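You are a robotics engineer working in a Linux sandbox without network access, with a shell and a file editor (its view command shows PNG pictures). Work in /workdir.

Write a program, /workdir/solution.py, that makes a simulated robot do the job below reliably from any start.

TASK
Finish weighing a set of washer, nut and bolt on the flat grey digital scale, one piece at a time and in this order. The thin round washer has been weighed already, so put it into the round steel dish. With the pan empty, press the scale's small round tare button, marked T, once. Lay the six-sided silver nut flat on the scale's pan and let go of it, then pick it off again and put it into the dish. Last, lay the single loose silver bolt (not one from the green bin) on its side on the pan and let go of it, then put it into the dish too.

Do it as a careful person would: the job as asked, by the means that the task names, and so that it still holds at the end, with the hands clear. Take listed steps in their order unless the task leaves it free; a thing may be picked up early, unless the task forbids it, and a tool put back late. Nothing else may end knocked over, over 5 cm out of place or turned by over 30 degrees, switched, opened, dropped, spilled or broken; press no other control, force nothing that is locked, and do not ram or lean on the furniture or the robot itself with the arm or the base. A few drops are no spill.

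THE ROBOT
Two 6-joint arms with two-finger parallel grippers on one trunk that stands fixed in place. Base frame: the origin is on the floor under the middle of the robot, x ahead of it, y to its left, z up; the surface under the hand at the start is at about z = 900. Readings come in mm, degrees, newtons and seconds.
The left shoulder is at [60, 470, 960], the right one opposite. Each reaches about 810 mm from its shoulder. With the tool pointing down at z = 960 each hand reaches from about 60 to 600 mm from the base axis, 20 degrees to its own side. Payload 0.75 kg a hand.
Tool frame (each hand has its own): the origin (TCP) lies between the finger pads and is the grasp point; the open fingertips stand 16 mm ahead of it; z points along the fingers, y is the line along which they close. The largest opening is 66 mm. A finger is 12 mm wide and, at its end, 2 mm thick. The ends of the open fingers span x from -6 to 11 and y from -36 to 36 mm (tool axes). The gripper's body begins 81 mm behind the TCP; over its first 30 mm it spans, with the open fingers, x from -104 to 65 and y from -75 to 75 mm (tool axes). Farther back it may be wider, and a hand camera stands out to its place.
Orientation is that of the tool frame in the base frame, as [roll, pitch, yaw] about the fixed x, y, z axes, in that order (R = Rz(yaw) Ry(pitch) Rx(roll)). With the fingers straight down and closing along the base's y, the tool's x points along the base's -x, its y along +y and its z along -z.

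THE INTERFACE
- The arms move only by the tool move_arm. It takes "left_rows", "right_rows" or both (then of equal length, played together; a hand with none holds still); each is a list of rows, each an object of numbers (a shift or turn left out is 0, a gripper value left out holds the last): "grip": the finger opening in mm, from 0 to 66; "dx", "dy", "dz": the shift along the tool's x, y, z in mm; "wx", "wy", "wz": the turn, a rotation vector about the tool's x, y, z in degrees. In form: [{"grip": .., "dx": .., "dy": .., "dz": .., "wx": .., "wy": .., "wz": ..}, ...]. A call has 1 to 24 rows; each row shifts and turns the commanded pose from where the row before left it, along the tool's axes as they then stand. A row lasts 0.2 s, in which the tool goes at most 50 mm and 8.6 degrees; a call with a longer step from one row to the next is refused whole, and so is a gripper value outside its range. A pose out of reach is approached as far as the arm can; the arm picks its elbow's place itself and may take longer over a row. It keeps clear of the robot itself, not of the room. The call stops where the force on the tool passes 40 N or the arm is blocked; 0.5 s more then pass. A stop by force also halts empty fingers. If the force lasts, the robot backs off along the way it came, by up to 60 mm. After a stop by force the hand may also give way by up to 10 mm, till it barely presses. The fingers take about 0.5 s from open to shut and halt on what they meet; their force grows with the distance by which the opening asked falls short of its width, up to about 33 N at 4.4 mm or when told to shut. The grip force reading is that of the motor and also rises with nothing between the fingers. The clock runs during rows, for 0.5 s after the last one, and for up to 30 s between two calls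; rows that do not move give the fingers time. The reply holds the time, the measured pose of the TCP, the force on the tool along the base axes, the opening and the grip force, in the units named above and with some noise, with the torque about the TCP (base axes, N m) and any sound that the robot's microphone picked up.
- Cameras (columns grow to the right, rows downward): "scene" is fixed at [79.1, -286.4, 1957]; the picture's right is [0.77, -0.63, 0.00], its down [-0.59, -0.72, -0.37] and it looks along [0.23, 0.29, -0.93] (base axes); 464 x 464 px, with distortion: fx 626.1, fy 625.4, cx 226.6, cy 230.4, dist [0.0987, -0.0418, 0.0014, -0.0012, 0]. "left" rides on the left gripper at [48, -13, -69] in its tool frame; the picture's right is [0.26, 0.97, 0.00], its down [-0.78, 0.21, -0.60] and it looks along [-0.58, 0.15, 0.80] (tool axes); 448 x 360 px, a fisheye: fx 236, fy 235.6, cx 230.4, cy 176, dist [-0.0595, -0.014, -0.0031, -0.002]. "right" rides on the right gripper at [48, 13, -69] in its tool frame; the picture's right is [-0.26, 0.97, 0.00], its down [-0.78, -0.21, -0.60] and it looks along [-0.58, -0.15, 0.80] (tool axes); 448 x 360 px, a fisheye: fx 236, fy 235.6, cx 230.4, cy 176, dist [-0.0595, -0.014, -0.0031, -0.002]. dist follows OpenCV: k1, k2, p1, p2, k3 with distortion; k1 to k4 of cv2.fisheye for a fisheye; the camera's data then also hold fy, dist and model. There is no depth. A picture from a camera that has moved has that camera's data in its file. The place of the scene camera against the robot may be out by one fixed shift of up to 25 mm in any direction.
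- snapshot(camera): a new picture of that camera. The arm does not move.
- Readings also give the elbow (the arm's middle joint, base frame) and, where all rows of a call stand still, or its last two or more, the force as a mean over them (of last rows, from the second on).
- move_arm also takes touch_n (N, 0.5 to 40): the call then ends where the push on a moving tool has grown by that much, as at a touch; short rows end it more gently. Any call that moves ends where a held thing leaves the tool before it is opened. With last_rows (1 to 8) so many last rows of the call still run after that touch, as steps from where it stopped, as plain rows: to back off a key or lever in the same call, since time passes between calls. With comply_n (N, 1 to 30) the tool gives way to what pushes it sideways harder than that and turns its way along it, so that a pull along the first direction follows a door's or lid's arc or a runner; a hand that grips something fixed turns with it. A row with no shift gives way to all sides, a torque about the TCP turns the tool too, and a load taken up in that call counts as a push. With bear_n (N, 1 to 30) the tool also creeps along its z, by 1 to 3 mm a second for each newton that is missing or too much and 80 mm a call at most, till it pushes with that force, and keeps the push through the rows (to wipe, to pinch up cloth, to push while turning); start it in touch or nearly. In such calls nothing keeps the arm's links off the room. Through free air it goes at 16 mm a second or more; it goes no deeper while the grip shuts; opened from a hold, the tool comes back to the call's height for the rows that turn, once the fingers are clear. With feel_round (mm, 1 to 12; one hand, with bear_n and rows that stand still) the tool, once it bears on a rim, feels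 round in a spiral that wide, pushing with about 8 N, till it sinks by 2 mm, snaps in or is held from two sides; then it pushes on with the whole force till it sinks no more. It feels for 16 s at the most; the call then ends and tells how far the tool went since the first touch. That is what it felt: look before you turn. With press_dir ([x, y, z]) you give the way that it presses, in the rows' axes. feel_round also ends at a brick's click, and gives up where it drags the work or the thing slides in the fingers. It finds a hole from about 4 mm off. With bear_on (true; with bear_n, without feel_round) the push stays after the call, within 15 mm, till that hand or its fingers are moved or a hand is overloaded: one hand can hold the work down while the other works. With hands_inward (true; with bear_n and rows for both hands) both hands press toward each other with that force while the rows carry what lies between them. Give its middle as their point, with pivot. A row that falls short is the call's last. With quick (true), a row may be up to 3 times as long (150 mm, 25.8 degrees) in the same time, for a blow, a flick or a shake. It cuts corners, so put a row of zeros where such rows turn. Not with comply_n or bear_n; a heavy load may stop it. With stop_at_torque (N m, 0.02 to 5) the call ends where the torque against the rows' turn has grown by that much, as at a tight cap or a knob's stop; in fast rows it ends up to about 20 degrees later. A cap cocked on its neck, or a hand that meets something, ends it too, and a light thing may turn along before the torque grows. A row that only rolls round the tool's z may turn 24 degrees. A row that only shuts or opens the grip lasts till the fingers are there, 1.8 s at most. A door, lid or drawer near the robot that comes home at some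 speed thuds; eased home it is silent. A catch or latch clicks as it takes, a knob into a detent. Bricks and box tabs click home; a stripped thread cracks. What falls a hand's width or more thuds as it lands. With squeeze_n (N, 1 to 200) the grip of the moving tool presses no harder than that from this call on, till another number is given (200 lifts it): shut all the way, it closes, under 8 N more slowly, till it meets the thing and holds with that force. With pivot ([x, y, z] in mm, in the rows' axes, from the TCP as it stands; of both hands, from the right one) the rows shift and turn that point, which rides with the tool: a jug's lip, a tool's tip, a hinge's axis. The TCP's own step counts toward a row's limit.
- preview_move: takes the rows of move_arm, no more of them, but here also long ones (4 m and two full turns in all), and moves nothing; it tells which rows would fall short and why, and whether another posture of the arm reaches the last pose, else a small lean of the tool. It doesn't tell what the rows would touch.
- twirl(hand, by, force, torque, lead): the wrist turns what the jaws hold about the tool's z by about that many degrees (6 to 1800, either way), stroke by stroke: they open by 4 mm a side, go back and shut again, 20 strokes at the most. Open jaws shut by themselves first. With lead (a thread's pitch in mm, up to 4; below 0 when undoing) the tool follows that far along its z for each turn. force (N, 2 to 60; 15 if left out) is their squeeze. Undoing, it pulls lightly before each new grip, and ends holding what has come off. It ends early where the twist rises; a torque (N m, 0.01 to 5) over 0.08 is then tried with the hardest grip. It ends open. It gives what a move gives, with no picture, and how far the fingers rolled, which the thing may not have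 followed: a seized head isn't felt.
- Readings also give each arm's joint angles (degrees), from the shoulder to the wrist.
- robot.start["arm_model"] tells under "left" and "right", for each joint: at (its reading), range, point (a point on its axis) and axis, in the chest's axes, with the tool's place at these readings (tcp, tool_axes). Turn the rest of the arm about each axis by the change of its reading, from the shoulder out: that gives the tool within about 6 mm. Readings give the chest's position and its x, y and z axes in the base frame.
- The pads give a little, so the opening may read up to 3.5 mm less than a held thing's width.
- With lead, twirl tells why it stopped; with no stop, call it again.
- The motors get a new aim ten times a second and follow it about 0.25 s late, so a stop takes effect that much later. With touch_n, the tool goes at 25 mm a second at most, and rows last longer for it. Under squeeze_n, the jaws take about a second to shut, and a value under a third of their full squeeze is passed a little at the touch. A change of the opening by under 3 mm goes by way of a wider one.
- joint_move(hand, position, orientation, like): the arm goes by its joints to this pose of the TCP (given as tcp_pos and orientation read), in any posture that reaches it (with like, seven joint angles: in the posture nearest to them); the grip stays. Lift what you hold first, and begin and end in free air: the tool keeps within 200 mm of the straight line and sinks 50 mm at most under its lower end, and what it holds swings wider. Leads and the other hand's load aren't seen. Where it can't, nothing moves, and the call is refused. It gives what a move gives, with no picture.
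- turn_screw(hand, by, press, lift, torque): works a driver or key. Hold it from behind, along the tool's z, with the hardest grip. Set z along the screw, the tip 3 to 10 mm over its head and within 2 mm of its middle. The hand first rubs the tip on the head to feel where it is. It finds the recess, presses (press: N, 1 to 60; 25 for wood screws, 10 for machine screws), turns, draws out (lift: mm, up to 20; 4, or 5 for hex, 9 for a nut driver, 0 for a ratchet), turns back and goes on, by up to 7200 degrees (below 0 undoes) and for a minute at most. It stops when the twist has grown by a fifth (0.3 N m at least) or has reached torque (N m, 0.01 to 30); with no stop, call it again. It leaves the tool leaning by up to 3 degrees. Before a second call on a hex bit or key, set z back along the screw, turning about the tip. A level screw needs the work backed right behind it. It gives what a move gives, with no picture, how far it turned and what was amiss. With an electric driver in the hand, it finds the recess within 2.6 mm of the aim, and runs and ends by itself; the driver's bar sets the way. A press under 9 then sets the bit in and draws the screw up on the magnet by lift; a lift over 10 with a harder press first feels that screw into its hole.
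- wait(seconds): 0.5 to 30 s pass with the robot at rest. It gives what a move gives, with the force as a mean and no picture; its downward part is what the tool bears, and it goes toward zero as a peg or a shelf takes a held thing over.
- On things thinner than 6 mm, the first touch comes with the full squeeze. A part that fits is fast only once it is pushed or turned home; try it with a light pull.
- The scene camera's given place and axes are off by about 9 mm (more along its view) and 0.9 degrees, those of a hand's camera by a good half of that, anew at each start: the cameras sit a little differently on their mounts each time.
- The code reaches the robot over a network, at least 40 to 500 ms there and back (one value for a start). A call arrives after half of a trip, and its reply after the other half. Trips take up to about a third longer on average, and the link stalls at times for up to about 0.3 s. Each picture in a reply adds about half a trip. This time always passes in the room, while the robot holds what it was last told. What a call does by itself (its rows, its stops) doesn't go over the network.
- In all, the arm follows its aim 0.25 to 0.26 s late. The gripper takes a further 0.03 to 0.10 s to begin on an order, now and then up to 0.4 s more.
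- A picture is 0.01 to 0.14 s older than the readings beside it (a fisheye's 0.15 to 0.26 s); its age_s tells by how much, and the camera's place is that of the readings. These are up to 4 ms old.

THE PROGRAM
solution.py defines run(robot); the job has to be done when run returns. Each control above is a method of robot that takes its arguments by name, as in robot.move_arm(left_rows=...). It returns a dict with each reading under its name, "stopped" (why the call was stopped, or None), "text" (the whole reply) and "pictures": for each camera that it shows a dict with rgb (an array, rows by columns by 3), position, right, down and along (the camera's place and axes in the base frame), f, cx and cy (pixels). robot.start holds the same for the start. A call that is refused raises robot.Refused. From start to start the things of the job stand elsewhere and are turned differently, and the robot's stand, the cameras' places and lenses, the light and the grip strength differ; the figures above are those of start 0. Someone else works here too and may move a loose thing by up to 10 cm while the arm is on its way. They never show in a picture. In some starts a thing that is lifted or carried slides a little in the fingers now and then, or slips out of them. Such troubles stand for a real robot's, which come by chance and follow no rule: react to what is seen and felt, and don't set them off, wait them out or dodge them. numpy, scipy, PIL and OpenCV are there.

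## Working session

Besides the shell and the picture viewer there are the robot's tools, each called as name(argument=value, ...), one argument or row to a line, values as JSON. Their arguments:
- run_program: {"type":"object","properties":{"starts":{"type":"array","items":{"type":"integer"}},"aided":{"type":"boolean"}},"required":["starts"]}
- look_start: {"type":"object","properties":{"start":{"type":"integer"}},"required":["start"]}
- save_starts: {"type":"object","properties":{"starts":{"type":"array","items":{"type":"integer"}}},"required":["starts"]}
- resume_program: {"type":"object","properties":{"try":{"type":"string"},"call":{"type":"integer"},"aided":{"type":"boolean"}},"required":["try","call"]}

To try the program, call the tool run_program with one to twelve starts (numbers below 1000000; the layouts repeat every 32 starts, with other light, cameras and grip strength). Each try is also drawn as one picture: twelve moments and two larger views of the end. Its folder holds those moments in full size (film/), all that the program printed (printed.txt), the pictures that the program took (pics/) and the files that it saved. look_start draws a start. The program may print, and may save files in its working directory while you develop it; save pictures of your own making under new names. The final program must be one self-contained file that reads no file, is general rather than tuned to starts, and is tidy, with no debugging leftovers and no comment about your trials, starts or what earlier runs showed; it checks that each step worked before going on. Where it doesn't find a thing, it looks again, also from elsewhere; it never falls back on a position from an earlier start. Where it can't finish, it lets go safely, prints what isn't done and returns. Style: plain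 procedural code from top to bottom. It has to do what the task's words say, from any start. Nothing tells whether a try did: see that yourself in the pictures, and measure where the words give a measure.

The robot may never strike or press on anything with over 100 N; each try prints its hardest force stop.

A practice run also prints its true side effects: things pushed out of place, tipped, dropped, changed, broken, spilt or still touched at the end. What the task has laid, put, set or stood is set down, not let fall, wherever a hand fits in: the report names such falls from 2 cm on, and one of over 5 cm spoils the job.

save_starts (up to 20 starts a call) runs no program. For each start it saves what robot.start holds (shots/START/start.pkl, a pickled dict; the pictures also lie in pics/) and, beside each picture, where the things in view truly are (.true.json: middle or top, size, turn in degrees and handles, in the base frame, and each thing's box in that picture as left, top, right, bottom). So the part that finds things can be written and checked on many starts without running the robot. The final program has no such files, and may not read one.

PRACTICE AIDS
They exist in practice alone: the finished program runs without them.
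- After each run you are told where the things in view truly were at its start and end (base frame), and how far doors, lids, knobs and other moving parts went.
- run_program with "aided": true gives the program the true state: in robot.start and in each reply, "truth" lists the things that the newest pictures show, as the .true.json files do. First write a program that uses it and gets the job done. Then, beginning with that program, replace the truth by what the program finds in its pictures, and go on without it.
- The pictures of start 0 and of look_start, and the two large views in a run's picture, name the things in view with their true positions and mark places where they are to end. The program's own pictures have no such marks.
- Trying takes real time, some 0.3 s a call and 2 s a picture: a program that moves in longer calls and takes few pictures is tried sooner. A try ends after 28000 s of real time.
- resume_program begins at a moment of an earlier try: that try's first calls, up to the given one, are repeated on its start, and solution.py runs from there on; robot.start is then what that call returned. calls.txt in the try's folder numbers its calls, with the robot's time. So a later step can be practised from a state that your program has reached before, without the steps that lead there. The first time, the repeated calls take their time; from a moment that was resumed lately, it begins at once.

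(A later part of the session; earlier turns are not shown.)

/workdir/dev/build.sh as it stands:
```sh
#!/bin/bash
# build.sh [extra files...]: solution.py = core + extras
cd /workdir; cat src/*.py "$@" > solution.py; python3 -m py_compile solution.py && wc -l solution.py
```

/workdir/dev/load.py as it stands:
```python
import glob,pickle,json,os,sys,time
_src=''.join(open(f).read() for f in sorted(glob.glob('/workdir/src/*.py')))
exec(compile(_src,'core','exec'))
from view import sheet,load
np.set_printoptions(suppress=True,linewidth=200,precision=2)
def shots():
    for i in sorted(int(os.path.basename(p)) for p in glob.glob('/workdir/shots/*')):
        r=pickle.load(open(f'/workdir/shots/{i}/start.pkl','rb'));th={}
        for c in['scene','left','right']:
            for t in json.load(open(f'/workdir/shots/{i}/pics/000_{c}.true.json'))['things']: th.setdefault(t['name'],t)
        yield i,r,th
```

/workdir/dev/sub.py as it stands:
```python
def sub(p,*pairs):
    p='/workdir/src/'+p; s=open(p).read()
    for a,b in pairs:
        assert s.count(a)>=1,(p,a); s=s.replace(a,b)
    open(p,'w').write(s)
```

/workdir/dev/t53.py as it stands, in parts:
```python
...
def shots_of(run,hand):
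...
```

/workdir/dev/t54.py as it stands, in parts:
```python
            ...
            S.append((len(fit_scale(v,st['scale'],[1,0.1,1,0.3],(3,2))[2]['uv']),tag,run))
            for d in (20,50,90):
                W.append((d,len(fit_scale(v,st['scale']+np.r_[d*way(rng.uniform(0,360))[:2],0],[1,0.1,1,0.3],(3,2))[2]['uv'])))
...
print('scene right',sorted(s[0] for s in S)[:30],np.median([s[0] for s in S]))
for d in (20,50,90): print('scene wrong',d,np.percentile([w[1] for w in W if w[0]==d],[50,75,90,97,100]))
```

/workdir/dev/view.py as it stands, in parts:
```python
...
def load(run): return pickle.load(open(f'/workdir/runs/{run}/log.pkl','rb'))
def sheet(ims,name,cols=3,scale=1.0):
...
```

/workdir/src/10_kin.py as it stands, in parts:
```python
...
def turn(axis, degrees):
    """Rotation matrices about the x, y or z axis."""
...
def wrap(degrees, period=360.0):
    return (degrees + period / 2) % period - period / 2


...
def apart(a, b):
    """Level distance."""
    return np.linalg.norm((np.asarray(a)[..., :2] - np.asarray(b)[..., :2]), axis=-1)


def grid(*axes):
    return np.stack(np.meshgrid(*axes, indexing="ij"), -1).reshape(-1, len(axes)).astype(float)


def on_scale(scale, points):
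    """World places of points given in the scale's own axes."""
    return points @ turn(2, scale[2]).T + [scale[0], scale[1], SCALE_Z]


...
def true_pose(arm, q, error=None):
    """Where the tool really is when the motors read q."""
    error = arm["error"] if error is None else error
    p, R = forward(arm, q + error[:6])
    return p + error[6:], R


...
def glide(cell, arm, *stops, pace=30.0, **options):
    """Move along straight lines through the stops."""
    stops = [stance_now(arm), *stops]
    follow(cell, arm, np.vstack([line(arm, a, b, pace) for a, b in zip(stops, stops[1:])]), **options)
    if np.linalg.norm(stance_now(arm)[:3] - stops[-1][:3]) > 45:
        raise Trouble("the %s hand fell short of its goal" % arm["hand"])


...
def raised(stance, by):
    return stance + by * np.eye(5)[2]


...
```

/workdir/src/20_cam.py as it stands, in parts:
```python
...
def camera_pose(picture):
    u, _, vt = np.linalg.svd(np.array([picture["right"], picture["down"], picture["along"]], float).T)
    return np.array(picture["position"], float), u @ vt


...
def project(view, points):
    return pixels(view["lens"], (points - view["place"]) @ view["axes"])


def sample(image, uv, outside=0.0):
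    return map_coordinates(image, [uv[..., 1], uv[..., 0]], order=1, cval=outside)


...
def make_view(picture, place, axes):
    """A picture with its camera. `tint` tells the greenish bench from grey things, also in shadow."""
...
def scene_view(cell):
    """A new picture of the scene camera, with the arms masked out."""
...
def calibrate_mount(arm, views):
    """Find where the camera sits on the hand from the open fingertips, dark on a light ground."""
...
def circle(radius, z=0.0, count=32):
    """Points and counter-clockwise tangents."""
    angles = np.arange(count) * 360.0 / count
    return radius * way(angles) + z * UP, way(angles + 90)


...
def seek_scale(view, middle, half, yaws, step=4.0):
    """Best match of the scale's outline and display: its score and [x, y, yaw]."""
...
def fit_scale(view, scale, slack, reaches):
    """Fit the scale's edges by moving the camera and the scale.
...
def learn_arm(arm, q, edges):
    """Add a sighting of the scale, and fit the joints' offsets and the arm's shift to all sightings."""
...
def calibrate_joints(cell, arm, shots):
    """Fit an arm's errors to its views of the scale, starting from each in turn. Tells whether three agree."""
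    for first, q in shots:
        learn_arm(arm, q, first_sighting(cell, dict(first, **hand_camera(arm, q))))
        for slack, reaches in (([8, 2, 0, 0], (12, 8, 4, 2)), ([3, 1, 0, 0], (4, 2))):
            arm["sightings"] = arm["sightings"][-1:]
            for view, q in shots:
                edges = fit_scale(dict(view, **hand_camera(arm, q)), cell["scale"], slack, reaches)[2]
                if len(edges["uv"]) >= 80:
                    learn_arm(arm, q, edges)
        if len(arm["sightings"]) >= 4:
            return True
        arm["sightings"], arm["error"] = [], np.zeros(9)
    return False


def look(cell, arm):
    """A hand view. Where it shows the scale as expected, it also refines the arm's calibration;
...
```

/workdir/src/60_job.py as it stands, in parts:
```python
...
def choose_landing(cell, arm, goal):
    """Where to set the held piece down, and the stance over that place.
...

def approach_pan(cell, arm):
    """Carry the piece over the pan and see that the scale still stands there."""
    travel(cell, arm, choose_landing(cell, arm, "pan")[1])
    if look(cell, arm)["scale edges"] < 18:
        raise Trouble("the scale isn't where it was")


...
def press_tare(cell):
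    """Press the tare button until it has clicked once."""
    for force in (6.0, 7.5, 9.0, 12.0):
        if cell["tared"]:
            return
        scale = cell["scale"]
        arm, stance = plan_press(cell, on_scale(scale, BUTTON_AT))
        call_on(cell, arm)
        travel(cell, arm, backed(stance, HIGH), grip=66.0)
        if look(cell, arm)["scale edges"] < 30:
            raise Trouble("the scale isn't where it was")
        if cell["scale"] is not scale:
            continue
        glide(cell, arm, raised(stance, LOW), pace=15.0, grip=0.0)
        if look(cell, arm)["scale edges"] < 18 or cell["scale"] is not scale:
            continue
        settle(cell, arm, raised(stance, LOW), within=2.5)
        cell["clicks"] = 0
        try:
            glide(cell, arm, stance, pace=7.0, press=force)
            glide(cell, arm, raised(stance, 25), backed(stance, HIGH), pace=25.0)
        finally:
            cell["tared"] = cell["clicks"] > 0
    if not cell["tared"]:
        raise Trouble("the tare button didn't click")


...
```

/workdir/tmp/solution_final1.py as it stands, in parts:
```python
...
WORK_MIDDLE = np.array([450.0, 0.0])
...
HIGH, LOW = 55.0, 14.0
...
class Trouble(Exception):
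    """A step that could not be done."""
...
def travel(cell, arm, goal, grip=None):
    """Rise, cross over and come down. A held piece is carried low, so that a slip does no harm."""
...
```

```bash
cd /workdir/dev; python3 - <<'EOF'
from sub import sub
sub('60_job.py',
('''def approach_pan(cell, arm):
    """Carry the piece over the pan and see that the scale still stands there."""
    travel(cell, arm, choose_landing(cell, arm, "pan")[1])
    if look(cell, arm)["scale edges"] < 18:
        raise Trouble("the scale isn't where it was")
''','''def check_scale(cell, arm, enough):
    """See that the scale still stands where it did: by enough of its edges in a hand view, or else from above."""
    if look(cell, arm)["scale edges"] < enough:
        if len(fit_scale(scene_view(cell), cell["scale"], [1, 0.1, 1, 0.3], (3, 2))[2]["uv"]) < 50:
            raise Trouble("the scale isn't where it was")


def approach_pan(cell, arm):
    """Carry the piece over the pan and see that it is there."""
    travel(cell, arm, choose_landing(cell, arm, "pan")[1])
    check_scale(cell, arm, 18)
'''),
('''        if look(cell, arm)["scale edges"] < 30:
            raise Trouble("the scale isn't where it was")
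        if cell["scale"] is not scale:
            continue
        glide(cell, arm, raised(stance, LOW), pace=15.0, grip=0.0)
        if look(cell, arm)["scale edges"] < 18 or cell["scale"] is not scale:
            continue
''','''        check_scale(cell, arm, 30)
        if cell["scale"] is not scale:
            continue
        glide(cell, arm, raised(stance, LOW), pace=15.0, grip=0.0)
        check_scale(cell, arm, 14)
        if cell["scale"] is not scale:
            continue
'''))
sub('20_cam.py',
('''    """Fit an arm's errors to its views of the scale, starting from each in turn. Tells whether three agree."""
''','''    """Fit an arm's errors to its views of the scale, starting from each in turn. Tells whether enough agree.

    Where glare leaves few edges in each view, more views make up for it.
    """
    enough = 240
'''),
('''                if len(edges["uv"]) >= 80:
                    learn_arm(arm, q, edges)
        if len(arm["sightings"]) >= 4:
''','''                if len(edges["uv"]) >= enough / len(shots):
                    learn_arm(arm, q, edges)
        counts = [len(sighting["uv"]) for sighting in arm["sightings"][1:]]
        if len(counts) >= 3 and sum(counts) >= enough:
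'''))
EOF
cat >> t54.py <<'EOF'
print(sorted(S)[:9])
EOF
sed -i 's/for d in (20,50,90):$/for d in (20,):/; s/^for d in (20,50,90): print/for d in (20,): print/' t54.py; python3 t54.py | tail -1 &
cat > t56.py <<'EOF'
from t53 import *
for run,hand in (('030_start5079','right'),('030_start5053','left'),('025_start235','left'),('030_start5131','left')):
    st=[k['state'] for n,r,k in load(run) if k['state']][-1]
    cell,arm,shots=shots_of(run,hand)
    for n in range(3,len(shots)+1):
        a=dict(arm,sightings=[],error=np.zeros(9)); calibrate_mount(a,[v for v,_ in shots[:n]])
        if calibrate_joints(cell,a,shots[:n]):
            q=shots[0][1]; print(run,n,a['error'],st['arms'][hand]['error'],true_pose(a,q)[0]-true_pose(st['arms'][hand],q)[0]); break
    else: print(run,'failed')
EOF
python3 t56.py; wait
```

```text
[(0, 'press_tare high', '025_start237'), (0, 'press_tare low', '025_start237'), (1, 'approach_pan', '025_start237'), (1, 'approach_pan', '025_start237'), (41, 'press_tare high', '025_start233'), (53, 'press_tare high', '030_start5066'), (54, 'press_tare low', '025_start233'), (57, 'press_tare low', '030_start5066'), (60, 'press_tare high', '025_start229')]
030_start5079 5 [ -0.25  -0.08  -0.08   0.63  -0.12   1.74  -7.71 -10.87  -0.79] [ -0.3    0.01  -0.06   0.89  -0.39   1.82  -8.53 -11.83  -0.91] [0.31 0.15 0.43]
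030_start5053 4 [ -0.08   0.05   0.05  -0.92   1.31   0.93  -3.54 -13.86   1.57] [ -0.62   0.14  -0.09  -0.72   1.33   0.56   0.48 -10.36   1.34] [-0.15 -0.33  0.13]
025_start235 4 [ -0.04   0.24  -0.02  -0.23   3.29  -1.81  29.7  -29.2    0.  ] [ -0.58   0.12   0.17  -0.03   3.18  -2.46  34.3  -26.1    0.03] [-0.49 -0.6  -0.04]
030_start5131 4 [  0.95   0.56   0.13  -0.19   3.17  -2.12  35.52 -33.33   3.92] [  0.61   0.72  -0.35   0.02   3.39  -2.52  36.7  -30.12   2.41] [ 0.21 -0.52  0.03]
```

```bash
cd /workdir/dev; head -14 ../runs/025_start237/notes.txt | cut -c1-150; python3 - <<'EOF'
from data import *
L=load('025_start237')
p=[r['pictures']['scene'] for n,r,k in L if n=='snapshot' and 'scene' in r['pictures']][0]
v=make_view(p,*camera_pose(p))
s,g=seek_scale(v,WORK_MIDDLE,[150,350],np.arange(0,360,4)); print(s,g)
v2,sc,e=fit_scale(v,g,[8,.4,30,10],(5,3,2)); print(sc,len(e['uv']))
c=project(v,np.r_[530,-50,918.]).astype(int); 
im=cv2.resize(p['rgb'],None,fx=1.5,fy=1.5)
for u in e['uv']: cv2.circle(im,tuple(np.round(u*1.5).astype(int)),1,(255,0,0),-1)
t=np.clip((v['tint']-np.median(v['tint']))*1500+128,0,255).astype(np.uint8); t=np.dstack([t]*3); t[v['has_tint']<1]=(0,0,120)
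sheet([im,cv2.resize(t,None,fx=1.5,fy=1.5)],'a',2)
EOF
```

```text
  22.8 locate_scale [535.1, -51.9, -0.1]
  22.8 sight_from_afar dish [(0.69, [339.0, -2.0, 900.0, 0.0])]
  22.8 sight_from_afar washer [(0.85, [495.0, -134.0, 918.0, 0.0]), (0.11, [500.0, 26.0, 918.0, 0.0])]
  22.8 sight_from_afar bolt [(0.55, [339.0, 144.0, 900.0, 30.0]), (0.35, [584.0, -294.0, 900.0, 0.0])]
  22.8 sight_from_afar nut [(0.73, [365.0, -232.0, 900.0, 0.0]), (0.41, [560.0, -295.0, 900.0, 0.0])]
  39.9 calibrate left [-0.5, 0.1, 0.2, 3.1, -0.9, 1.0, -1.5, -9.1, 2.0] 4
  61.7 calibrate right [0.4, -0.3, 0.1, 0.6, -2.6, 3.5, 1.0, -5.6, -1.8] 4
  61.7 plan_transfer washer dish right [495.5, -133.7, 918.0, 15.0, 15.0] 40
  69.1 look #25 84
  69.1 find washer #25 in home_in washer d 23.9 [[0.01], [0.71, 0.18]]
  69.1 pick_up washer again
  69.1 plan_transfer washer dish right [518.7, -128.2, 918.0, 15.0, 25.0] 40
  71.8 look #27 56
  71.8 find washer #27 in home_in washer d 0.4 [[0.74]]
0.2296836465941557 [190. -96. 180.]
[191.24 -90.27 180.94] 14
```

View /workdir/tmp/a.png

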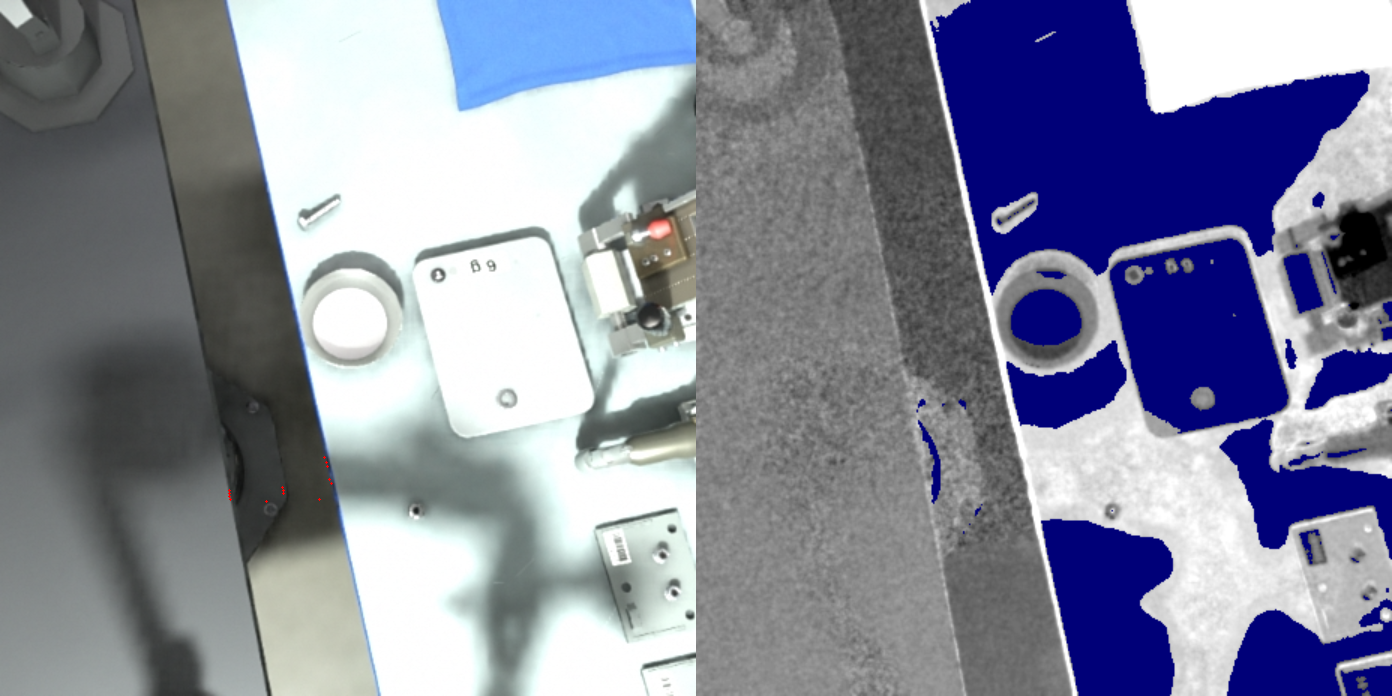

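```bash
cd /workdir/dev; cat > t57.py <<'EOF'
# scene views: scale fit with the clipped pixels masked or not, also with more gain
from data import *
runs=[os.path.basename(d) for d in sorted(glob.glob('/workdir/runs/0[123]*')) if int(os.path.basename(d)[:3])>=19 and os.path.exists(d+'/log.pkl')]
part=int(sys.argv[1]); seen=set()
for run in runs[part::2]:
    L=load(run); p=[r['pictures']['scene'] for n,r,k in L if n=='snapshot' and 'scene' in r['pictures']][0]
    sc=[k['state'] for n,r,k in L if k['state']][-1]['scale']
    v=make_view(p,*camera_pose(p)); lv=np.median(sample(p['rgb'][...,1].astype(float),project(v,on_scale(sc,grid([-50,0,50],[-60,-20,20],[0])))))
    out=[]
    for gain in (1.0,265/lv,300/lv):
        v=make_view(dict(p,rgb=np.clip(p['rgb']*gain,0,255)),*camera_pose(p))
        for loose in (0,1):
            if loose: v['has_tint']=(v['light']>np.log(56)).astype(np.float32)
            s,g=seek_scale(v,WORK_MIDDLE,[150,350],np.r_[np.arange(-8,9,4),90,180,270])
            v2,s2,e=fit_scale(v,g,[8,.4,30,10],(5,3,2)); out.append('%3d/%4.1f/%5.1f'%(len(e['uv']),min(apart(s2,sc),99),abs(wrap(s2[2]-sc[2]))))
    print(run[4:].ljust(10),int(lv),' | '.join('  '.join(out[i:i+2]) for i in (0,2,4)),flush=True)
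EOF
(python3 t57.py 0 > ../tmp/o0 & python3 t57.py 1 > ../tmp/o1; wait); cat ../tmp/o0 ../tmp/o1 | sort -k2 -n | awk 'NR%3==0 || $2>235'
```

```text
start5027  103 169/ 0.0/  0.0  169/ 0.0/  0.0 |  25/99.0/ 89.7  115/ 0.7/  0.1 |  25/99.0/ 89.7  109/ 1.0/  0.0
start163   112 195/ 0.0/  0.0  195/ 0.0/  0.0 |  41/99.0/  0.7  119/ 0.3/  0.0 |  42/99.0/  0.5  109/ 0.2/  0.0
start5144  124 185/ 0.0/  0.0  185/ 0.0/  0.0 |  19/99.0/  0.5  116/ 1.5/  0.1 |  20/99.0/  0.5  110/ 1.5/  0.0
start5092  136 158/ 0.0/  0.0  158/ 0.0/  0.0 |  43/44.1/  0.4   80/44.6/  0.1 |   8/99.0/  0.3   49/99.0/179.6
start19    144 207/ 0.0/  0.0  207/ 0.0/  0.0 |  11/99.0/  4.2  163/11.3/  0.0 |  12/99.0/  4.2  132/ 7.5/  0.0
start18    148 164/ 0.0/  0.0  164/ 0.0/  0.0 |  35/38.2/ 88.8  115/ 1.9/179.6 |  35/99.0/179.5   96/ 1.2/  0.1
start20    161 160/ 0.0/  0.0  160/ 0.0/  0.0 |  35/34.9/ 89.7  122/ 8.5/179.8 |   7/30.1/ 92.9  111/ 8.3/  0.2
start83    168 212/ 0.0/  0.0  212/ 0.0/  0.0 |   7/99.0/  3.0  148/ 6.4/179.9 |   9/99.0/  2.9  144/ 2.1/  0.1
start51    175 172/ 0.1/  0.0  172/ 0.1/  0.0 |  17/99.0/  0.1  108/ 0.9/180.0 |   9/99.0/179.6  112/ 1.0/  0.1
start147   177 164/ 0.0/  0.0  164/ 0.0/  0.0 |   6/99.0/173.8   99/ 0.1/  0.1 |   4/99.0/179.8   78/ 0.6/  0.1
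start16    179 177/ 0.0/  0.0  177/ 0.0/  0.0 |  28/99.0/  0.6  141/12.5/179.9 |  36/99.0/179.8  123/10.7/  0.2
start5040  186 180/ 0.0/  0.0  180/ 0.0/  0.0 |  25/99.0/178.4  156/ 3.5/  0.2 |  28/99.0/  0.1  123/ 3.0/  0.2
start17    193 180/ 0.0/  0.0  180/ 0.0/  0.0 |  33/ 0.7/  0.0  145/ 0.5/180.0 |  11/ 1.1/179.7  147/ 1.7/  0.0
start115   199 204/ 0.0/  0.0  204/ 0.0/  0.0 |   1/99.0/179.7  148/ 3.1/180.0 |   3/99.0/176.1  131/ 2.1/  0.0
start242   202 189/ 0.0/  0.0  196/ 0.2/  0.0 |  13/33.0/ 86.5  145/ 6.9/180.0 |  35/99.0/  0.0  131/ 0.5/  0.0
start235   215 123/ 0.0/  0.0  123/ 0.0/  0.0 |  23/99.0/  0.2  128/ 0.8/  0.1 |  43/99.0/  0.3  100/ 0.2/  0.0
start237   254  14/99.0/178.9  149/15.8/179.7 |   1/99.0/  0.2  164/11.2/  0.3 |   7/99.0/163.4  144/13.1/  0.4
```

```bash
cd /workdir; grep -B7 -A9 "SLIP" runs/030_start5027/notes.txt | cut -c1-130; cd dev; python3 - <<'EOF'
from data import *
for n,r,k in load('030_start5027'):
    if n=='move_arm' and 120<r['time']<137: print(k['n'],r['time'],k['tag'],r['right_opening'],r['right_finger_force'],np.round(k.get('off',0),1))
EOF
cd ..; dev/build.sh dev/wrap.py
```

```text
 104.7 look #40 36
 109.9 SOUND 42 click
 112.5 plan_transfer nut pan right [273.4, -352.2, 900.0, 0.0, 10.0] 34
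 117.5 look #45 0
 117.5 find nut #45 in home_in nut d 9.0 [[0.77]]
 121.2 look #47 0
 121.2 find nut #47 in home_in nut d 1.4 [[0.74]]
 131.4 SLIP pick_up nut the nut slipped from the fingers
 136.6 pick_up nut again
 136.6 plan_transfer nut pan right [273.3, -361.9, 900.0, 51.8, 10.0] 34
 141.1 look #53 114
 141.1 find nut #53 in home_in nut d 3.1 [[0.73]]
 145.0 look #55 59
 145.0 find nut #55 in home_in nut d 1.1 [[0.59]]
 159.0 pick_up nut held 15.1
 166.2 look #62 22
 181.5 look #69 62
46 121.2 home_in nut 34.1 0.1 [ 0.8 -1.5 -0.4 -0.1  0.1]
48 125.0 pick_up nut 34.3 0.1 [ 0.5 -0.7  1.5 -0.3  0.2]
49 131.4 pick_up nut 33.6 8.3 0
50 134.0 pick_up nut 34.3 0.1 0
51 136.6 pick_up nut 34.3 0.0 [-0.6 -0.7 -5.9 -0.2 -1. ]
1578 solution.py
```

```bash
cd /workdir && cat src/50_act.py
```

```text
# ---------------------------------------------------------------- moving about

def travel(cell, arm, goal, grip=None):
    """Rise, cross over and come down. A held piece is carried low, so that a slip does no harm."""
    height = CARRY_Z if arm["holds"] else CRUISE_Z
    start, end = stance_now(arm), np.array(goal, float)
    if apart(start, end) < 60 and min(start[2], end[2]) > CARRY_Z - 5:
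        glide(cell, arm, goal, pace=20.0, grip=grip)
        return
    start[2], end[2] = max(start[2], height - 3), max(end[2], height)
    if not arm["holds"]:
        start, end = eased(arm, start, 45.0), eased(arm, end, 45.0)
    stops = plan_route(cell, arm, start, end, grip or arm["opening"])
    glide(cell, arm, start, *stops, goal, pace=22.0 if arm["holds"] else 40.0, grip=grip)


def park(cell, arm):
    """Take a hand out to its own side, clear of the work and of the scene camera's view."""
    if not arm["parked"]:
        heading = 18.0 * np.sign(arm["shoulder"][1])
        start = stance_now(arm)
        start = eased(arm, raised(start, max(CRUISE_Z + 25 - start[2], 0)), 45.0)
        goal = np.r_[(arm["shoulder"] + 300 * way(heading))[:2], BENCH_Z + 160, heading, 8.0]
        stops = plan_route(cell, arm, start, goal, 66.0) if "equipment" in cell else [goal]
        glide(cell, arm, start, *stops, pace=45.0, grip=66.0)
        arm["parked"] = True


def vantage(cell, arm, spot, height, swing=0.0):
    """A free stance from which the hand camera sees a spot, turned by about `swing` from the arm's line."""
    turns = grid(outward(arm, spot) + swing + np.arange(-40, 41, 10), LEANS, np.arange(0, 161, 20))
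    stances = np.c_[np.tile(spot[:3] + height * UP, (len(turns), 1)), turns[:, :2]]
    stances[:, :3] -= way(turns[:, 0]) * (turns[:, 2] + height * np.tan(np.radians(turns[:, 1])))[:, None]
    cost = (hazard(cell, arm, stances, 66.0) + (wrap(turns[:, 0] - outward(arm, spot) - swing) / 20) ** 2
            + ((turns[:, 1] - 20) / 20) ** 2 + ((turns[:, 2] - 40) / 40) ** 2)
    return stances[cost.argmin()]


def call_on(cell, arm):
    """Make room for this arm."""
    for other in cell["arms"]:
        if other is not arm:
            park(cell, other)


def calibrate(cell, arm):
    """Look at the scale from several sides to learn where this hand and its camera really are."""
    call_on(cell, arm)
    shots = []
    for swing, height in ((0, 110), (35, 95), (-35, 95), (0, 75), (15, 140), (-15, 140)):
        travel(cell, arm, vantage(cell, arm, on_scale(cell["scale"], 0 * UP), height, swing), grip=66.0)
        shots.append((hand_view(cell, arm), arm["q"]))
        views = [view for view, _ in shots]
        if len(shots) >= 3 and (calibrate_mount(arm, views) or any(calibrate_mount(arm, [view]) for view in views)):
            if calibrate_joints(cell, arm, shots):
                return


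# ---------------------------------------------------------------- looking for things

def locate_scale(cell):
    """Find the scale in the scene picture, which also corrects that camera, or else with a hand camera."""
    yaws = np.arange(0, 360, 4)
    view = scene_view(cell)
    slack = [1, 0.1, 30, 10] if "scale" in cell else [8, 0.4, 30, 10]
    view, scale, edges = fit_scale(view, seek_scale(view, WORK_MIDDLE, [150, 350], yaws)[1], slack, (5, 3, 2))
    if len(edges["uv"]) >= 90:
        cell["scale"], cell["overhead"] = scale, (view["place"], view["axes"])
        return
    for arm in cell["arms"]:
        for side in (0.3, 0.0):
            stance = np.r_[WORK_MIDDLE[0] - 110, side * arm["shoulder"][1], BENCH_Z + 190, 0.0, 20.0]
            stance[3] = 0.6 * outward(arm, stance)
            glide(cell, arm, stance, pace=40.0)
            view = hand_view(cell, arm)
            guess = seek_scale(view, WORK_MIDDLE, [150, 250], yaws)[1]
            _, scale, edges = fit_scale(view, guess, [15, 4, 30, 10], (12, 8, 4, 2))
            if len(edges["uv"]) >= 90:
                park(cell, arm)
                cell["scale"] = scale
                return
        park(cell, arm)
    raise Trouble("the scale wasn't found")


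def glance(cell, name, spot, height, swing=0.0):
    """Look for a thing round a spot, with the hand that gets there more easily. Gives its pose or None.

    What shows up well away from the spot has to stand a closer look.
    """
    for _ in range(3):
        options = []
        for arm in ready_arms(cell):
            stance = vantage(cell, arm, np.r_[spot[:2], BENCH_Z + 10], height, swing)
            options.append((hazard(cell, arm, stance[None], 66.0)[0] + 3.0 * arm["parked"], arm, stance))
        cost, arm, stance = min(options, key=lambda option: option[0])
        if cost > 25:
            break
        call_on(cell, arm)
        travel(cell, arm, stance, grip=66.0)
        pose = find(cell, look(cell, arm), name, spot, 140.0)
        if pose is None or apart(pose, spot) < 50:
            return pose
        spot, height = pose, 65
    return None


def search(cell, name, last):
    """Look for a thing round its last place, then where the scene camera suggests, then all over the bench."""
    for height, swing in ((70, 0), (100, 45)):
        pose = glance(cell, name, last, height, swing)
        if pose is not None:
            return pose
    for arm in cell["arms"]:
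        park(cell, arm)
    hints = sight_from_afar(cell, scene_view(cell), name, cell["scale"], 450.0)
    hints.sort(key=lambda hint: 0.001 * max(apart(hint[1], last), 110) - hint[0])
    sweep = grid(cell["scale"][0] + np.array([-160, -40]), cell["scale"][1] + np.arange(-360, 361, 120), [BENCH_Z])
    for spot in [pose for _, pose in hints[:3]] + list(sweep[np.argsort(apart(sweep, last))]):
        pose = glance(cell, name, spot, 75, -15)
        if pose is not None:
            return pose
    raise Trouble("the %s wasn't found" % name)


def survey(cell):
    """With both hands out of the way, map the scale, the dish, the pieces not yet seen, and the rest."""
    for arm in cell["arms"]:
        park(cell, arm)
    locate_scale(cell)
    view, pan = scene_view(cell), on_scale(cell["scale"], PAN_AT)
    cell["front"] = bench_front(cell, view)
    hints = sight_from_afar(cell, view, "dish", pan, 400.0)
    dish_is_clear = bool(hints) and hints[0][0] > 0.32
    cell["dish"] = hints[0][1][:3] if hints else np.r_[cell["front"], pan[1], BENCH_Z]
    map_equipment(cell, view)
    for name, reach in (("washer", 100.0), ("bolt", 450.0), ("nut", 450.0)):
        if name not in cell["pieces"]:
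            hints = sight_from_afar(cell, view, name, pan, reach)
            cell["pieces"][name] = hints[0][1] if hints else np.r_[pan, 0.0]
    for arm in cell["arms"]:
        if not arm["sightings"]:
            calibrate(cell, arm)
    if not dish_is_clear:
        cell["dish"] = search(cell, "dish", cell["dish"])[:3]
```

```bash
cd /workdir && cat src/60_job.py
```

```text
# ---------------------------------------------------------------- the steps of the job

def aligned(grasp, name, pose):
    """The grasp, shifted and turned onto a piece's new pose."""
    period = PIECES[name]["period"]
    return np.r_[pose[:3], grasp[3] + (wrap(pose[3] - grasp[3], period) if period else 0.0), grasp[4]]


def home_in(cell, arm, name, grasp, opening):
    """Come down over a piece by sight. Gives the grasp, or None if a new plan is needed.

    Where the hand's shadow hides a piece that other views keep showing in the same place, it goes by those.
    """
    in_shadow = sum(apart(grasp, unseen) < 8 for unseen in cell["unseen"]) >= 2
    for height in (HIGH, LOW, LOW, LOW):
        pose = find(cell, look(cell, arm), name, grasp, 130.0 if height == HIGH else 40.0)
        if pose is not None:
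            cell["pieces"][name] = pose
        elif not in_shadow:
            if height == HIGH:
                cell["pieces"][name] = search(cell, name, cell["pieces"][name])
            cell["unseen"].append(grasp)
            return None
        before, grasp = grasp, aligned(grasp, name, cell["pieces"][name])
        shift, twist = np.linalg.norm(grasp[:3] - before[:3]), abs(grasp[3] - before[3])
        if shift > 15 or twist > 15:
            return None
        if height == LOW and shift < 3 and twist < 8:
            break
        glide(cell, arm, backed(grasp, LOW), pace=15.0, grip=opening)
        settle(cell, arm, backed(grasp, LOW), within=3.0)
    return grasp


def pick_up(cell, arm, name, grasp, opening):
    """Close gently on a piece, tighten the grip and lift. Tells whether it is held."""
    call_on(cell, arm)
    travel(cell, arm, backed(grasp, HIGH), grip=66.0)
    grasp = home_in(cell, arm, name, grasp, opening)
    if grasp is None:
        return False
    glide(cell, arm, raised(grasp, 6), grasp, pace=7.0, press=2.5)
    arm["holds"], arm["grasp"], cell["unseen"] = name, grasp, []
    try:
        for squeeze in (GENTLE, PIECES[name]["squeeze"]):
            play(cell, arm, [{"grip": 0.0}], squeeze_n=squeeze)
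    except Slip:
        cell["failed"].append(grasp)
        let_go(cell, arm, opening)
        return False
    glide(cell, arm, raised(lifted(grasp), -4), pace=14.0)
    return True


def let_go(cell, arm, opening):
    """Open the fingers a little and draw them up and back."""
    arm["holds"] = None
    play(cell, arm, [{"grip": float(opening)}])
    here = stance_now(arm)
    foot = raised(here, ground(cell, here) - here[2])
    glide(cell, arm, raised(here, max(CARRY_Z - 4 - here[2], 0)), backed(foot, HIGH), pace=18.0)


def choose_landing(cell, arm, goal):
    """Where to set the held piece down, and the stance over that place.

    A change of lean dips one end of the piece, so both are raised by that much.
    """
    name, lean = arm["holds"], arm["grasp"][4]
    stances, costs = plan_landing(cell, arm, name, goal, LEANS)
    landing = stances[np.argmin(costs + ((LEANS - lean) / PIECES[name]["tilt"]) ** 2)]
    dip = np.sum(PIECES[name]["discs"][0]) * abs(np.sin(np.radians(landing[4] - lean)))
    return raised(landing, dip), raised(lifted(landing), dip)


def approach_dish(cell, arm):
    """Carry the piece over the dish and see where that stands; failing that, draw aside for the scene camera."""
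    for _ in range(3):
        over = choose_landing(cell, arm, "dish")[1]
        over[:2] = (cell["dish"] - 15 * way(over[3]))[:2]
        travel(cell, arm, over)
        pose = find(cell, look(cell, arm), "dish", cell["dish"], 130.0)
        if pose is None:
            break
        shift, cell["dish"] = apart(pose, cell["dish"]), pose[:3]
        if shift < 20:
            return
    travel(cell, arm, lifted(arm["grasp"]))
    hints = sight_from_afar(cell, scene_view(cell), "dish", cell["dish"], 150.0)
    if not hints or hints[0][0] < 0.3:
        raise Trouble("the dish wasn't found")
    cell["dish"] = hints[0][1][:3]


def check_scale(cell, arm, enough):
    """See that the scale still stands where it did: by enough of its edges in a hand view, or else from above."""
    if look(cell, arm)["scale edges"] < enough:
        if len(fit_scale(scene_view(cell), cell["scale"], [1, 0.1, 1, 0.3], (3, 2))[2]["uv"]) < 50:
            raise Trouble("the scale isn't where it was")


def approach_pan(cell, arm):
    """Carry the piece over the pan and see that it is there."""
    travel(cell, arm, choose_landing(cell, arm, "pan")[1])
    check_scale(cell, arm, 18)


def lay_down(cell, arm, landing, over):
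    """Lower the held piece and let go. The dish is light and would be dragged along, so it isn't pressed on."""
    name = arm["holds"]
    if np.abs(wrap(stance_now(arm) - over)).max() > 5:
        travel(cell, arm, over)
    glide(cell, arm, raised(landing, 9), pace=10.0)
    if apart(landing, cell["dish"]) < RIM_RADIUS:
        glide(cell, arm, raised(landing, 2.5), pace=5.0)
    else:
        glide(cell, arm, landing, pace=5.0, press=0.5)
    cell["pieces"][name] = under_hand(cell, arm)
    let_go(cell, arm, PIECES[name]["straddle"][1] + 3)


def lies_at(cell, name, goal):
    """Whether a piece lies wholly in the dish, or wholly on the pan."""
    middles, radii = footprint(name, cell["pieces"][name])
    if goal == "dish":
        return apart(middles, cell["dish"]).max() < RIM_RADIUS - 6
    return (beyond_scale(cell["scale"], middles, PAN_AT, PAN_HALF) + radii).max() < 0


def move_piece(cell, name, goal):
    """Bring a piece onto the pan or into the dish, and see that it lies there."""
    for _ in range(12):
        arm, grasp, opening = plan_transfer(cell, name, goal)
        try:
            if not pick_up(cell, arm, name, grasp, opening):
                continue
            (approach_pan if goal == "pan" else approach_dish)(cell, arm)
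            lay_down(cell, arm, *choose_landing(cell, arm, goal))
            laid = True
        except Slip:
            let_go(cell, arm, PIECES[name]["straddle"][1])
            laid = False
        except Trouble:
            cell["failed"].append(grasp)
            raise
        cell["robot"].wait(seconds=2.0 if goal == "pan" else 0.5)
        expected, view = cell["pieces"][name], look(cell, arm)
        dish = find(cell, view, "dish", cell["dish"], 30.0) if goal == "dish" else None
        if dish is not None:
            cell["dish"] = dish[:3]
        pose = find(cell, view, name, expected, 40.0 if laid else 130.0)
        if pose is None and laid and dish is not None:
            pose = expected  # It was let go on the floor of the dish, whose glare may hide it.
        cell["pieces"][name] = search(cell, name, expected) if pose is None else pose
        if lies_at(cell, name, goal):
            cell["failed"] = []
            return
    raise Trouble("the %s could not be brought to the %s" % (name, goal))


def press_tare(cell):
    """Press the tare button until it has clicked once."""
    for force in (6.0, 7.5, 9.0, 12.0):
        if cell["tared"]:
            return
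        scale = cell["scale"]
        arm, stance = plan_press(cell, on_scale(scale, BUTTON_AT))
        call_on(cell, arm)
        travel(cell, arm, backed(stance, HIGH), grip=66.0)
        check_scale(cell, arm, 30)
        if cell["scale"] is not scale:
            continue
        glide(cell, arm, raised(stance, LOW), pace=15.0, grip=0.0)
        check_scale(cell, arm, 14)
        if cell["scale"] is not scale:
            continue
        settle(cell, arm, raised(stance, LOW), within=2.5)
        cell["clicks"] = 0
        try:
            glide(cell, arm, stance, pace=7.0, press=force)
            glide(cell, arm, raised(stance, 25), backed(stance, HIGH), pace=25.0)
        finally:
            cell["tared"] = cell["clicks"] > 0
    if not cell["tared"]:
        raise Trouble("the tare button didn't click")


def stand_down(cell):
    """Lay what a hand still holds back where it was taken from, and take both hands clear, in two tries."""
    for arm in cell["arms"] * 2:
        try:
            if arm["holds"]:
                lay_down(cell, arm, arm["grasp"], lifted(arm["grasp"]))
            park(cell, arm)
        except (Trouble, cell["robot"].Refused) as trouble:
            print("While clearing the hands: %s." % trouble)


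def run(robot):
    """Take the steps in order. After trouble, clear the hands, look at the bench anew and go on from that step."""
    cell = dict(robot=robot, arms=[make_arm(robot.start, hand) for hand in HANDS], pieces={}, failed=[], unseen=[],
                clicks=0, tared=False, overhead=camera_pose(robot.start["pictures"]["scene"]))
    steps = [("washer", "dish"), ("tare", "button"), ("nut", "pan"), ("nut", "dish"), ("bolt", "pan"), ("bolt", "dish")]
    for _ in range(4):
        try:
            survey(cell)
            while steps:
                if steps[0][0] == "tare":
                    press_tare(cell)
                else:
                    move_piece(cell, *steps[0])
                steps.pop(0)
        except (Trouble, ValueError, robot.Refused) as trouble:
            print("Trouble: %s." % trouble)
            del cell["failed"][:-2]
        stand_down(cell)
        if not steps:
            print("Done: the washer, the nut and the bolt lie in the dish.")
            return
    print("Not done: %s." % ", ".join("press tare" if name == "tare" else "%s to the %s" % (name, goal)
                                      for name, goal in steps))
```

```bash
cd /workdir && cat src/40_plan.py | head -330
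```

```text
# ---------------------------------------------------------------- planning

def footprint(name, pose):
    """Middles and radii of the discs that a piece at [x, y, z, yaw] covers."""
    along, radii = np.array(PIECES[name]["discs"], float).T
    return pose[..., None, :3] + along[:, None] * way(pose[..., 3])[..., None, :], radii


def gaps(cell, name, poses):
    """For each of the other pieces, how far it lies from a piece at these poses."""
    middles, radii = footprint(name, poses)
    others = [footprint(other, pose) for other, pose in cell["pieces"].items() if other != name]
    return [(apart(middles[..., None, :], spots) - radii[:, None] - sizes).min((-2, -1)) for spots, sizes in others]


def shortfall(gap, margin):
    """A cost that starts where a gap falls below the margin and is steep from touching on."""
    return (np.maximum(1 - gap / margin, 0) ** 2 * 6 + np.clip(-gap * 4, 0, 40)).sum(-1)


def strain(arm, stances):
    """Cost of coming near the end of a joint's range. With a straight elbow, friction reads as a large force."""
    q = stance_joints(arm, stances)
    over = np.stack([(56 if arm["sightings"] else 72) - q[:, 2], q[:, 2] - 140, np.abs(q[:, 3]) - 75,
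                     35 - q[:, 4], q[:, 4] - 108, np.abs(q[:, 5]) - 140], -1)
    return ((np.maximum(over, 0) / [11, 6, 14, 10, 6, 12]) ** 4).sum(-1)


def hazard(cell, arm, stances, opening, skip=None):
    """Cost of stances, for strained joints and for the gripper's nearness to things."""
    finger = FINGER_BALLS + [0, opening / 2, 0, 0]
    balls = np.vstack([finger, finger * [1, -1, 1, 1], BODY_BALLS])
    p, R = stance_pose(stances)
    spots, radii = p[:, None] + balls[:, :3] @ np.swapaxes(R, 1, 2), balls[:, 3]
    is_body = np.arange(len(balls)) >= 2 * len(finger)
    margin, z = np.where(is_body, 14.0, 7.0), spots[..., 2]

    def gap_to(beside, top):
        return np.hypot(np.maximum(beside, 0), np.maximum(z - top, 0)) - radii

    cost = strain(arm, stances) + shortfall(np.where(is_body, z - BENCH_Z - radii, 99), margin)
    may_hit = is_body | (stances[:, 2:3] < SCALE_Z - 4)
    cost += shortfall(np.where(may_hit, gap_to(beyond_scale(cell["scale"], spots), SCALE_Z + 2), 99), margin)
    wall = complex(RIM_RADIUS - FLOOR_RADIUS, RIM_Z - FLOOR_Z)
    from_foot = apart(spots, cell["dish"]) - FLOOR_RADIUS + 1j * (z - FLOOR_Z)
    cost += shortfall(np.abs(from_foot - np.clip((from_foot / wall).real, 0, 1) * wall) - radii - 1, margin)
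    for name, pose in cell["pieces"].items():
        if name != skip:
            middles, sizes = footprint(name, pose)
            beside = (apart(spots[..., None, :], middles) - sizes).min(-1)
            cost += 0.3 * shortfall(gap_to(beside, pose[2] + PIECES[name]["height"]), margin / 2)
    return cost + equipment_cost(cell, spots, radii)


def grasps(name, pose):
    """Stances that straddle a piece."""
    period = PIECES[name]["period"] or 15
    turns = grid(pose[3] + np.arange(0, 360, period), LEANS)
    return np.c_[np.tile(pose[:3], (len(turns), 1)), turns]


def berths(cell, name, goal):
    """Places [x, y, z, yaw] for a piece on the pan or in the dish, and their costs."""
    headings = np.arange(-135, 136, 15)
    if goal == "pan":
        poses = grid(np.arange(-54, 55, 18), np.arange(-48, 49, 16), [0], headings)
        cost = (apart(poses, 0 * UP) / 32) ** 2
        poses[:, :3] = on_scale(cell["scale"], poses[:, :3] + PAN_AT)
        middles, radii = footprint(name, poses)
        fits = (beyond_scale(cell["scale"], middles, PAN_AT, PAN_HALF) + radii).max(1) < -9
    else:
        poses = grid(np.arange(-24, 25, 6), np.arange(-24, 25, 6), [FLOOR_Z], headings)
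        cost = (name != "bolt") * (1 - apart(poses, 0 * UP) / 24)
        poses[:, :2] += cell["dish"][:2]
        middles, radii = footprint(name, poses)
        fits = (apart(middles, cell["dish"]) + radii).max(1) < FLOOR_RADIUS - 4
    for gap in gaps(cell, name, poses):
        cost = cost + 0.3 * shortfall(gap[:, None], 5.0) + (name == "nut") * np.clip(gap, 0, 30) / 15
    return poses[fits], cost[fits]


def awkward(arm, stances):
    """A mild preference for upright fingers that point away from the shoulder."""
    return (wrap(stances[:, 3] - outward(arm, stances)) / 60) ** 2 + (stances[:, 4] / 30) ** 2


def ready_arms(cell):
    arms = [arm for arm in cell["arms"] if arm["sightings"]]
    if not arms:
        raise Trouble("neither hand camera could be calibrated")
    return arms


def plan_landing(cell, arm, name, goal, leans):
    """For each lean, the best stance in which to set a piece down, and its cost."""
    poses, base_cost = berths(cell, name, goal)
    found, costs = [], []
    for lean in leans:
        stances = np.c_[poses, np.full(len(poses), lean)]
        cost = base_cost + awkward(arm, stances)
        best = np.argsort(cost + strain(arm, stances))[:400]
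        stances = stances[best]
        cost = (cost[best] + hazard(cell, arm, stances, PIECES[name]["straddle"][1] + 3, name)
                + strain(arm, lifted(stances)))
        found.append(stances[cost.argmin()])
        costs.append(cost.min())
    return np.array(found), np.array(costs)


def plan_transfer(cell, name, goal):
    """Choose the arm, the grasp and the opening that suit both the piece's place and its goal."""
    stances = grasps(name, cell["pieces"][name])
    options = []
    for arm in ready_arms(cell):
        landing = plan_landing(cell, arm, name, goal, LEANS)[1]
        cost = (landing + ((stances[:, 4:] - LEANS) / PIECES[name]["tilt"]) ** 2).min(1)
        cost += awkward(arm, stances) + strain(arm, lifted(stances)) + 1.0 * arm["parked"]
        cost += (np.maximum(stances[:, 4] - PIECES[name]["lean"], 0) / 7) ** 2
        cost += hazard(cell, arm, backed(stances, HIGH), 66.0, name)
        for failed in cell["failed"] + cell["unseen"]:
            cost += 4.0 * (np.abs(wrap(stances[:, 3:] - failed[3:])).sum(1) + apart(stances, failed) < 25)
        for extra, opening in zip((0.0, 2.0), PIECES[name]["straddle"]):
            total = cost + extra + hazard(cell, arm, stances, opening, name)
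            options.append((total.min(), arm, stances[total.argmin()], opening))
    return min(options, key=lambda option: option[0])[1:]


def plan_press(cell, spot):
    """Choose the arm and the stance in which to press a spot with shut fingers."""
    stances = grasps("washer", np.r_[spot, 0.0])
    options = []
    for arm in ready_arms(cell):
        cost = (awkward(arm, stances) + hazard(cell, arm, stances, 0.0) + 1.0 * arm["parked"]
                + hazard(cell, arm, backed(stances, HIGH), 66.0) + (stances[:, 4] / 25) ** 2)
        options.append((cost.min(), arm, stances[cost.argmin()]))
    return min(options, key=lambda option: option[0])[1:]


def spill_risk(cell, path):
    """Cost of carrying a piece where a slip would do harm: past the dish, over the button, or off the bench."""
    from_dish = apart(path, cell["dish"])
    passes_dish = from_dish.min() < RIM_RADIUS + 15 and from_dish[[0, -1]].min() > RIM_RADIUS
    over_button = np.clip((45 - apart(path, on_scale(cell["scale"], BUTTON_AT)).min()) / 15, 0, 1)
    return 3.0 * passes_dish + 1.5 * over_button + 0.3 * max(cell["front"] + 25 - path[:, 0].min(), 0)


def plan_route(cell, arm, a, b, opening):
    """Stops from stance a to stance b: straight, or by way of a point off that line."""
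    middle = between(arm, a, b, [0.5])[0]
    detours = [np.zeros(5)] + [np.r_[reach * way(heading)[:2], 0, 0, 0]
                               for reach in (50, 110) for heading in range(0, 360, 45)]
    best = np.inf, None
    for detour in detours:
        via = middle + detour
        via[3] += outward(arm, via) - outward(arm, middle)
        path = np.vstack([between(arm, *leg, np.linspace(0, 1, 12)) for leg in ((a, via), (via, b))])
        cost = hazard(cell, arm, path, opening, arm["holds"]).mean() + (apart(a, via) + apart(via, b)) / 100
        if arm["holds"]:
            cost += spill_risk(cell, path)
        if cost < best[0] - 0.1:
            best = cost, [via, b] if detour.any() else [b]
    return best[1]
```

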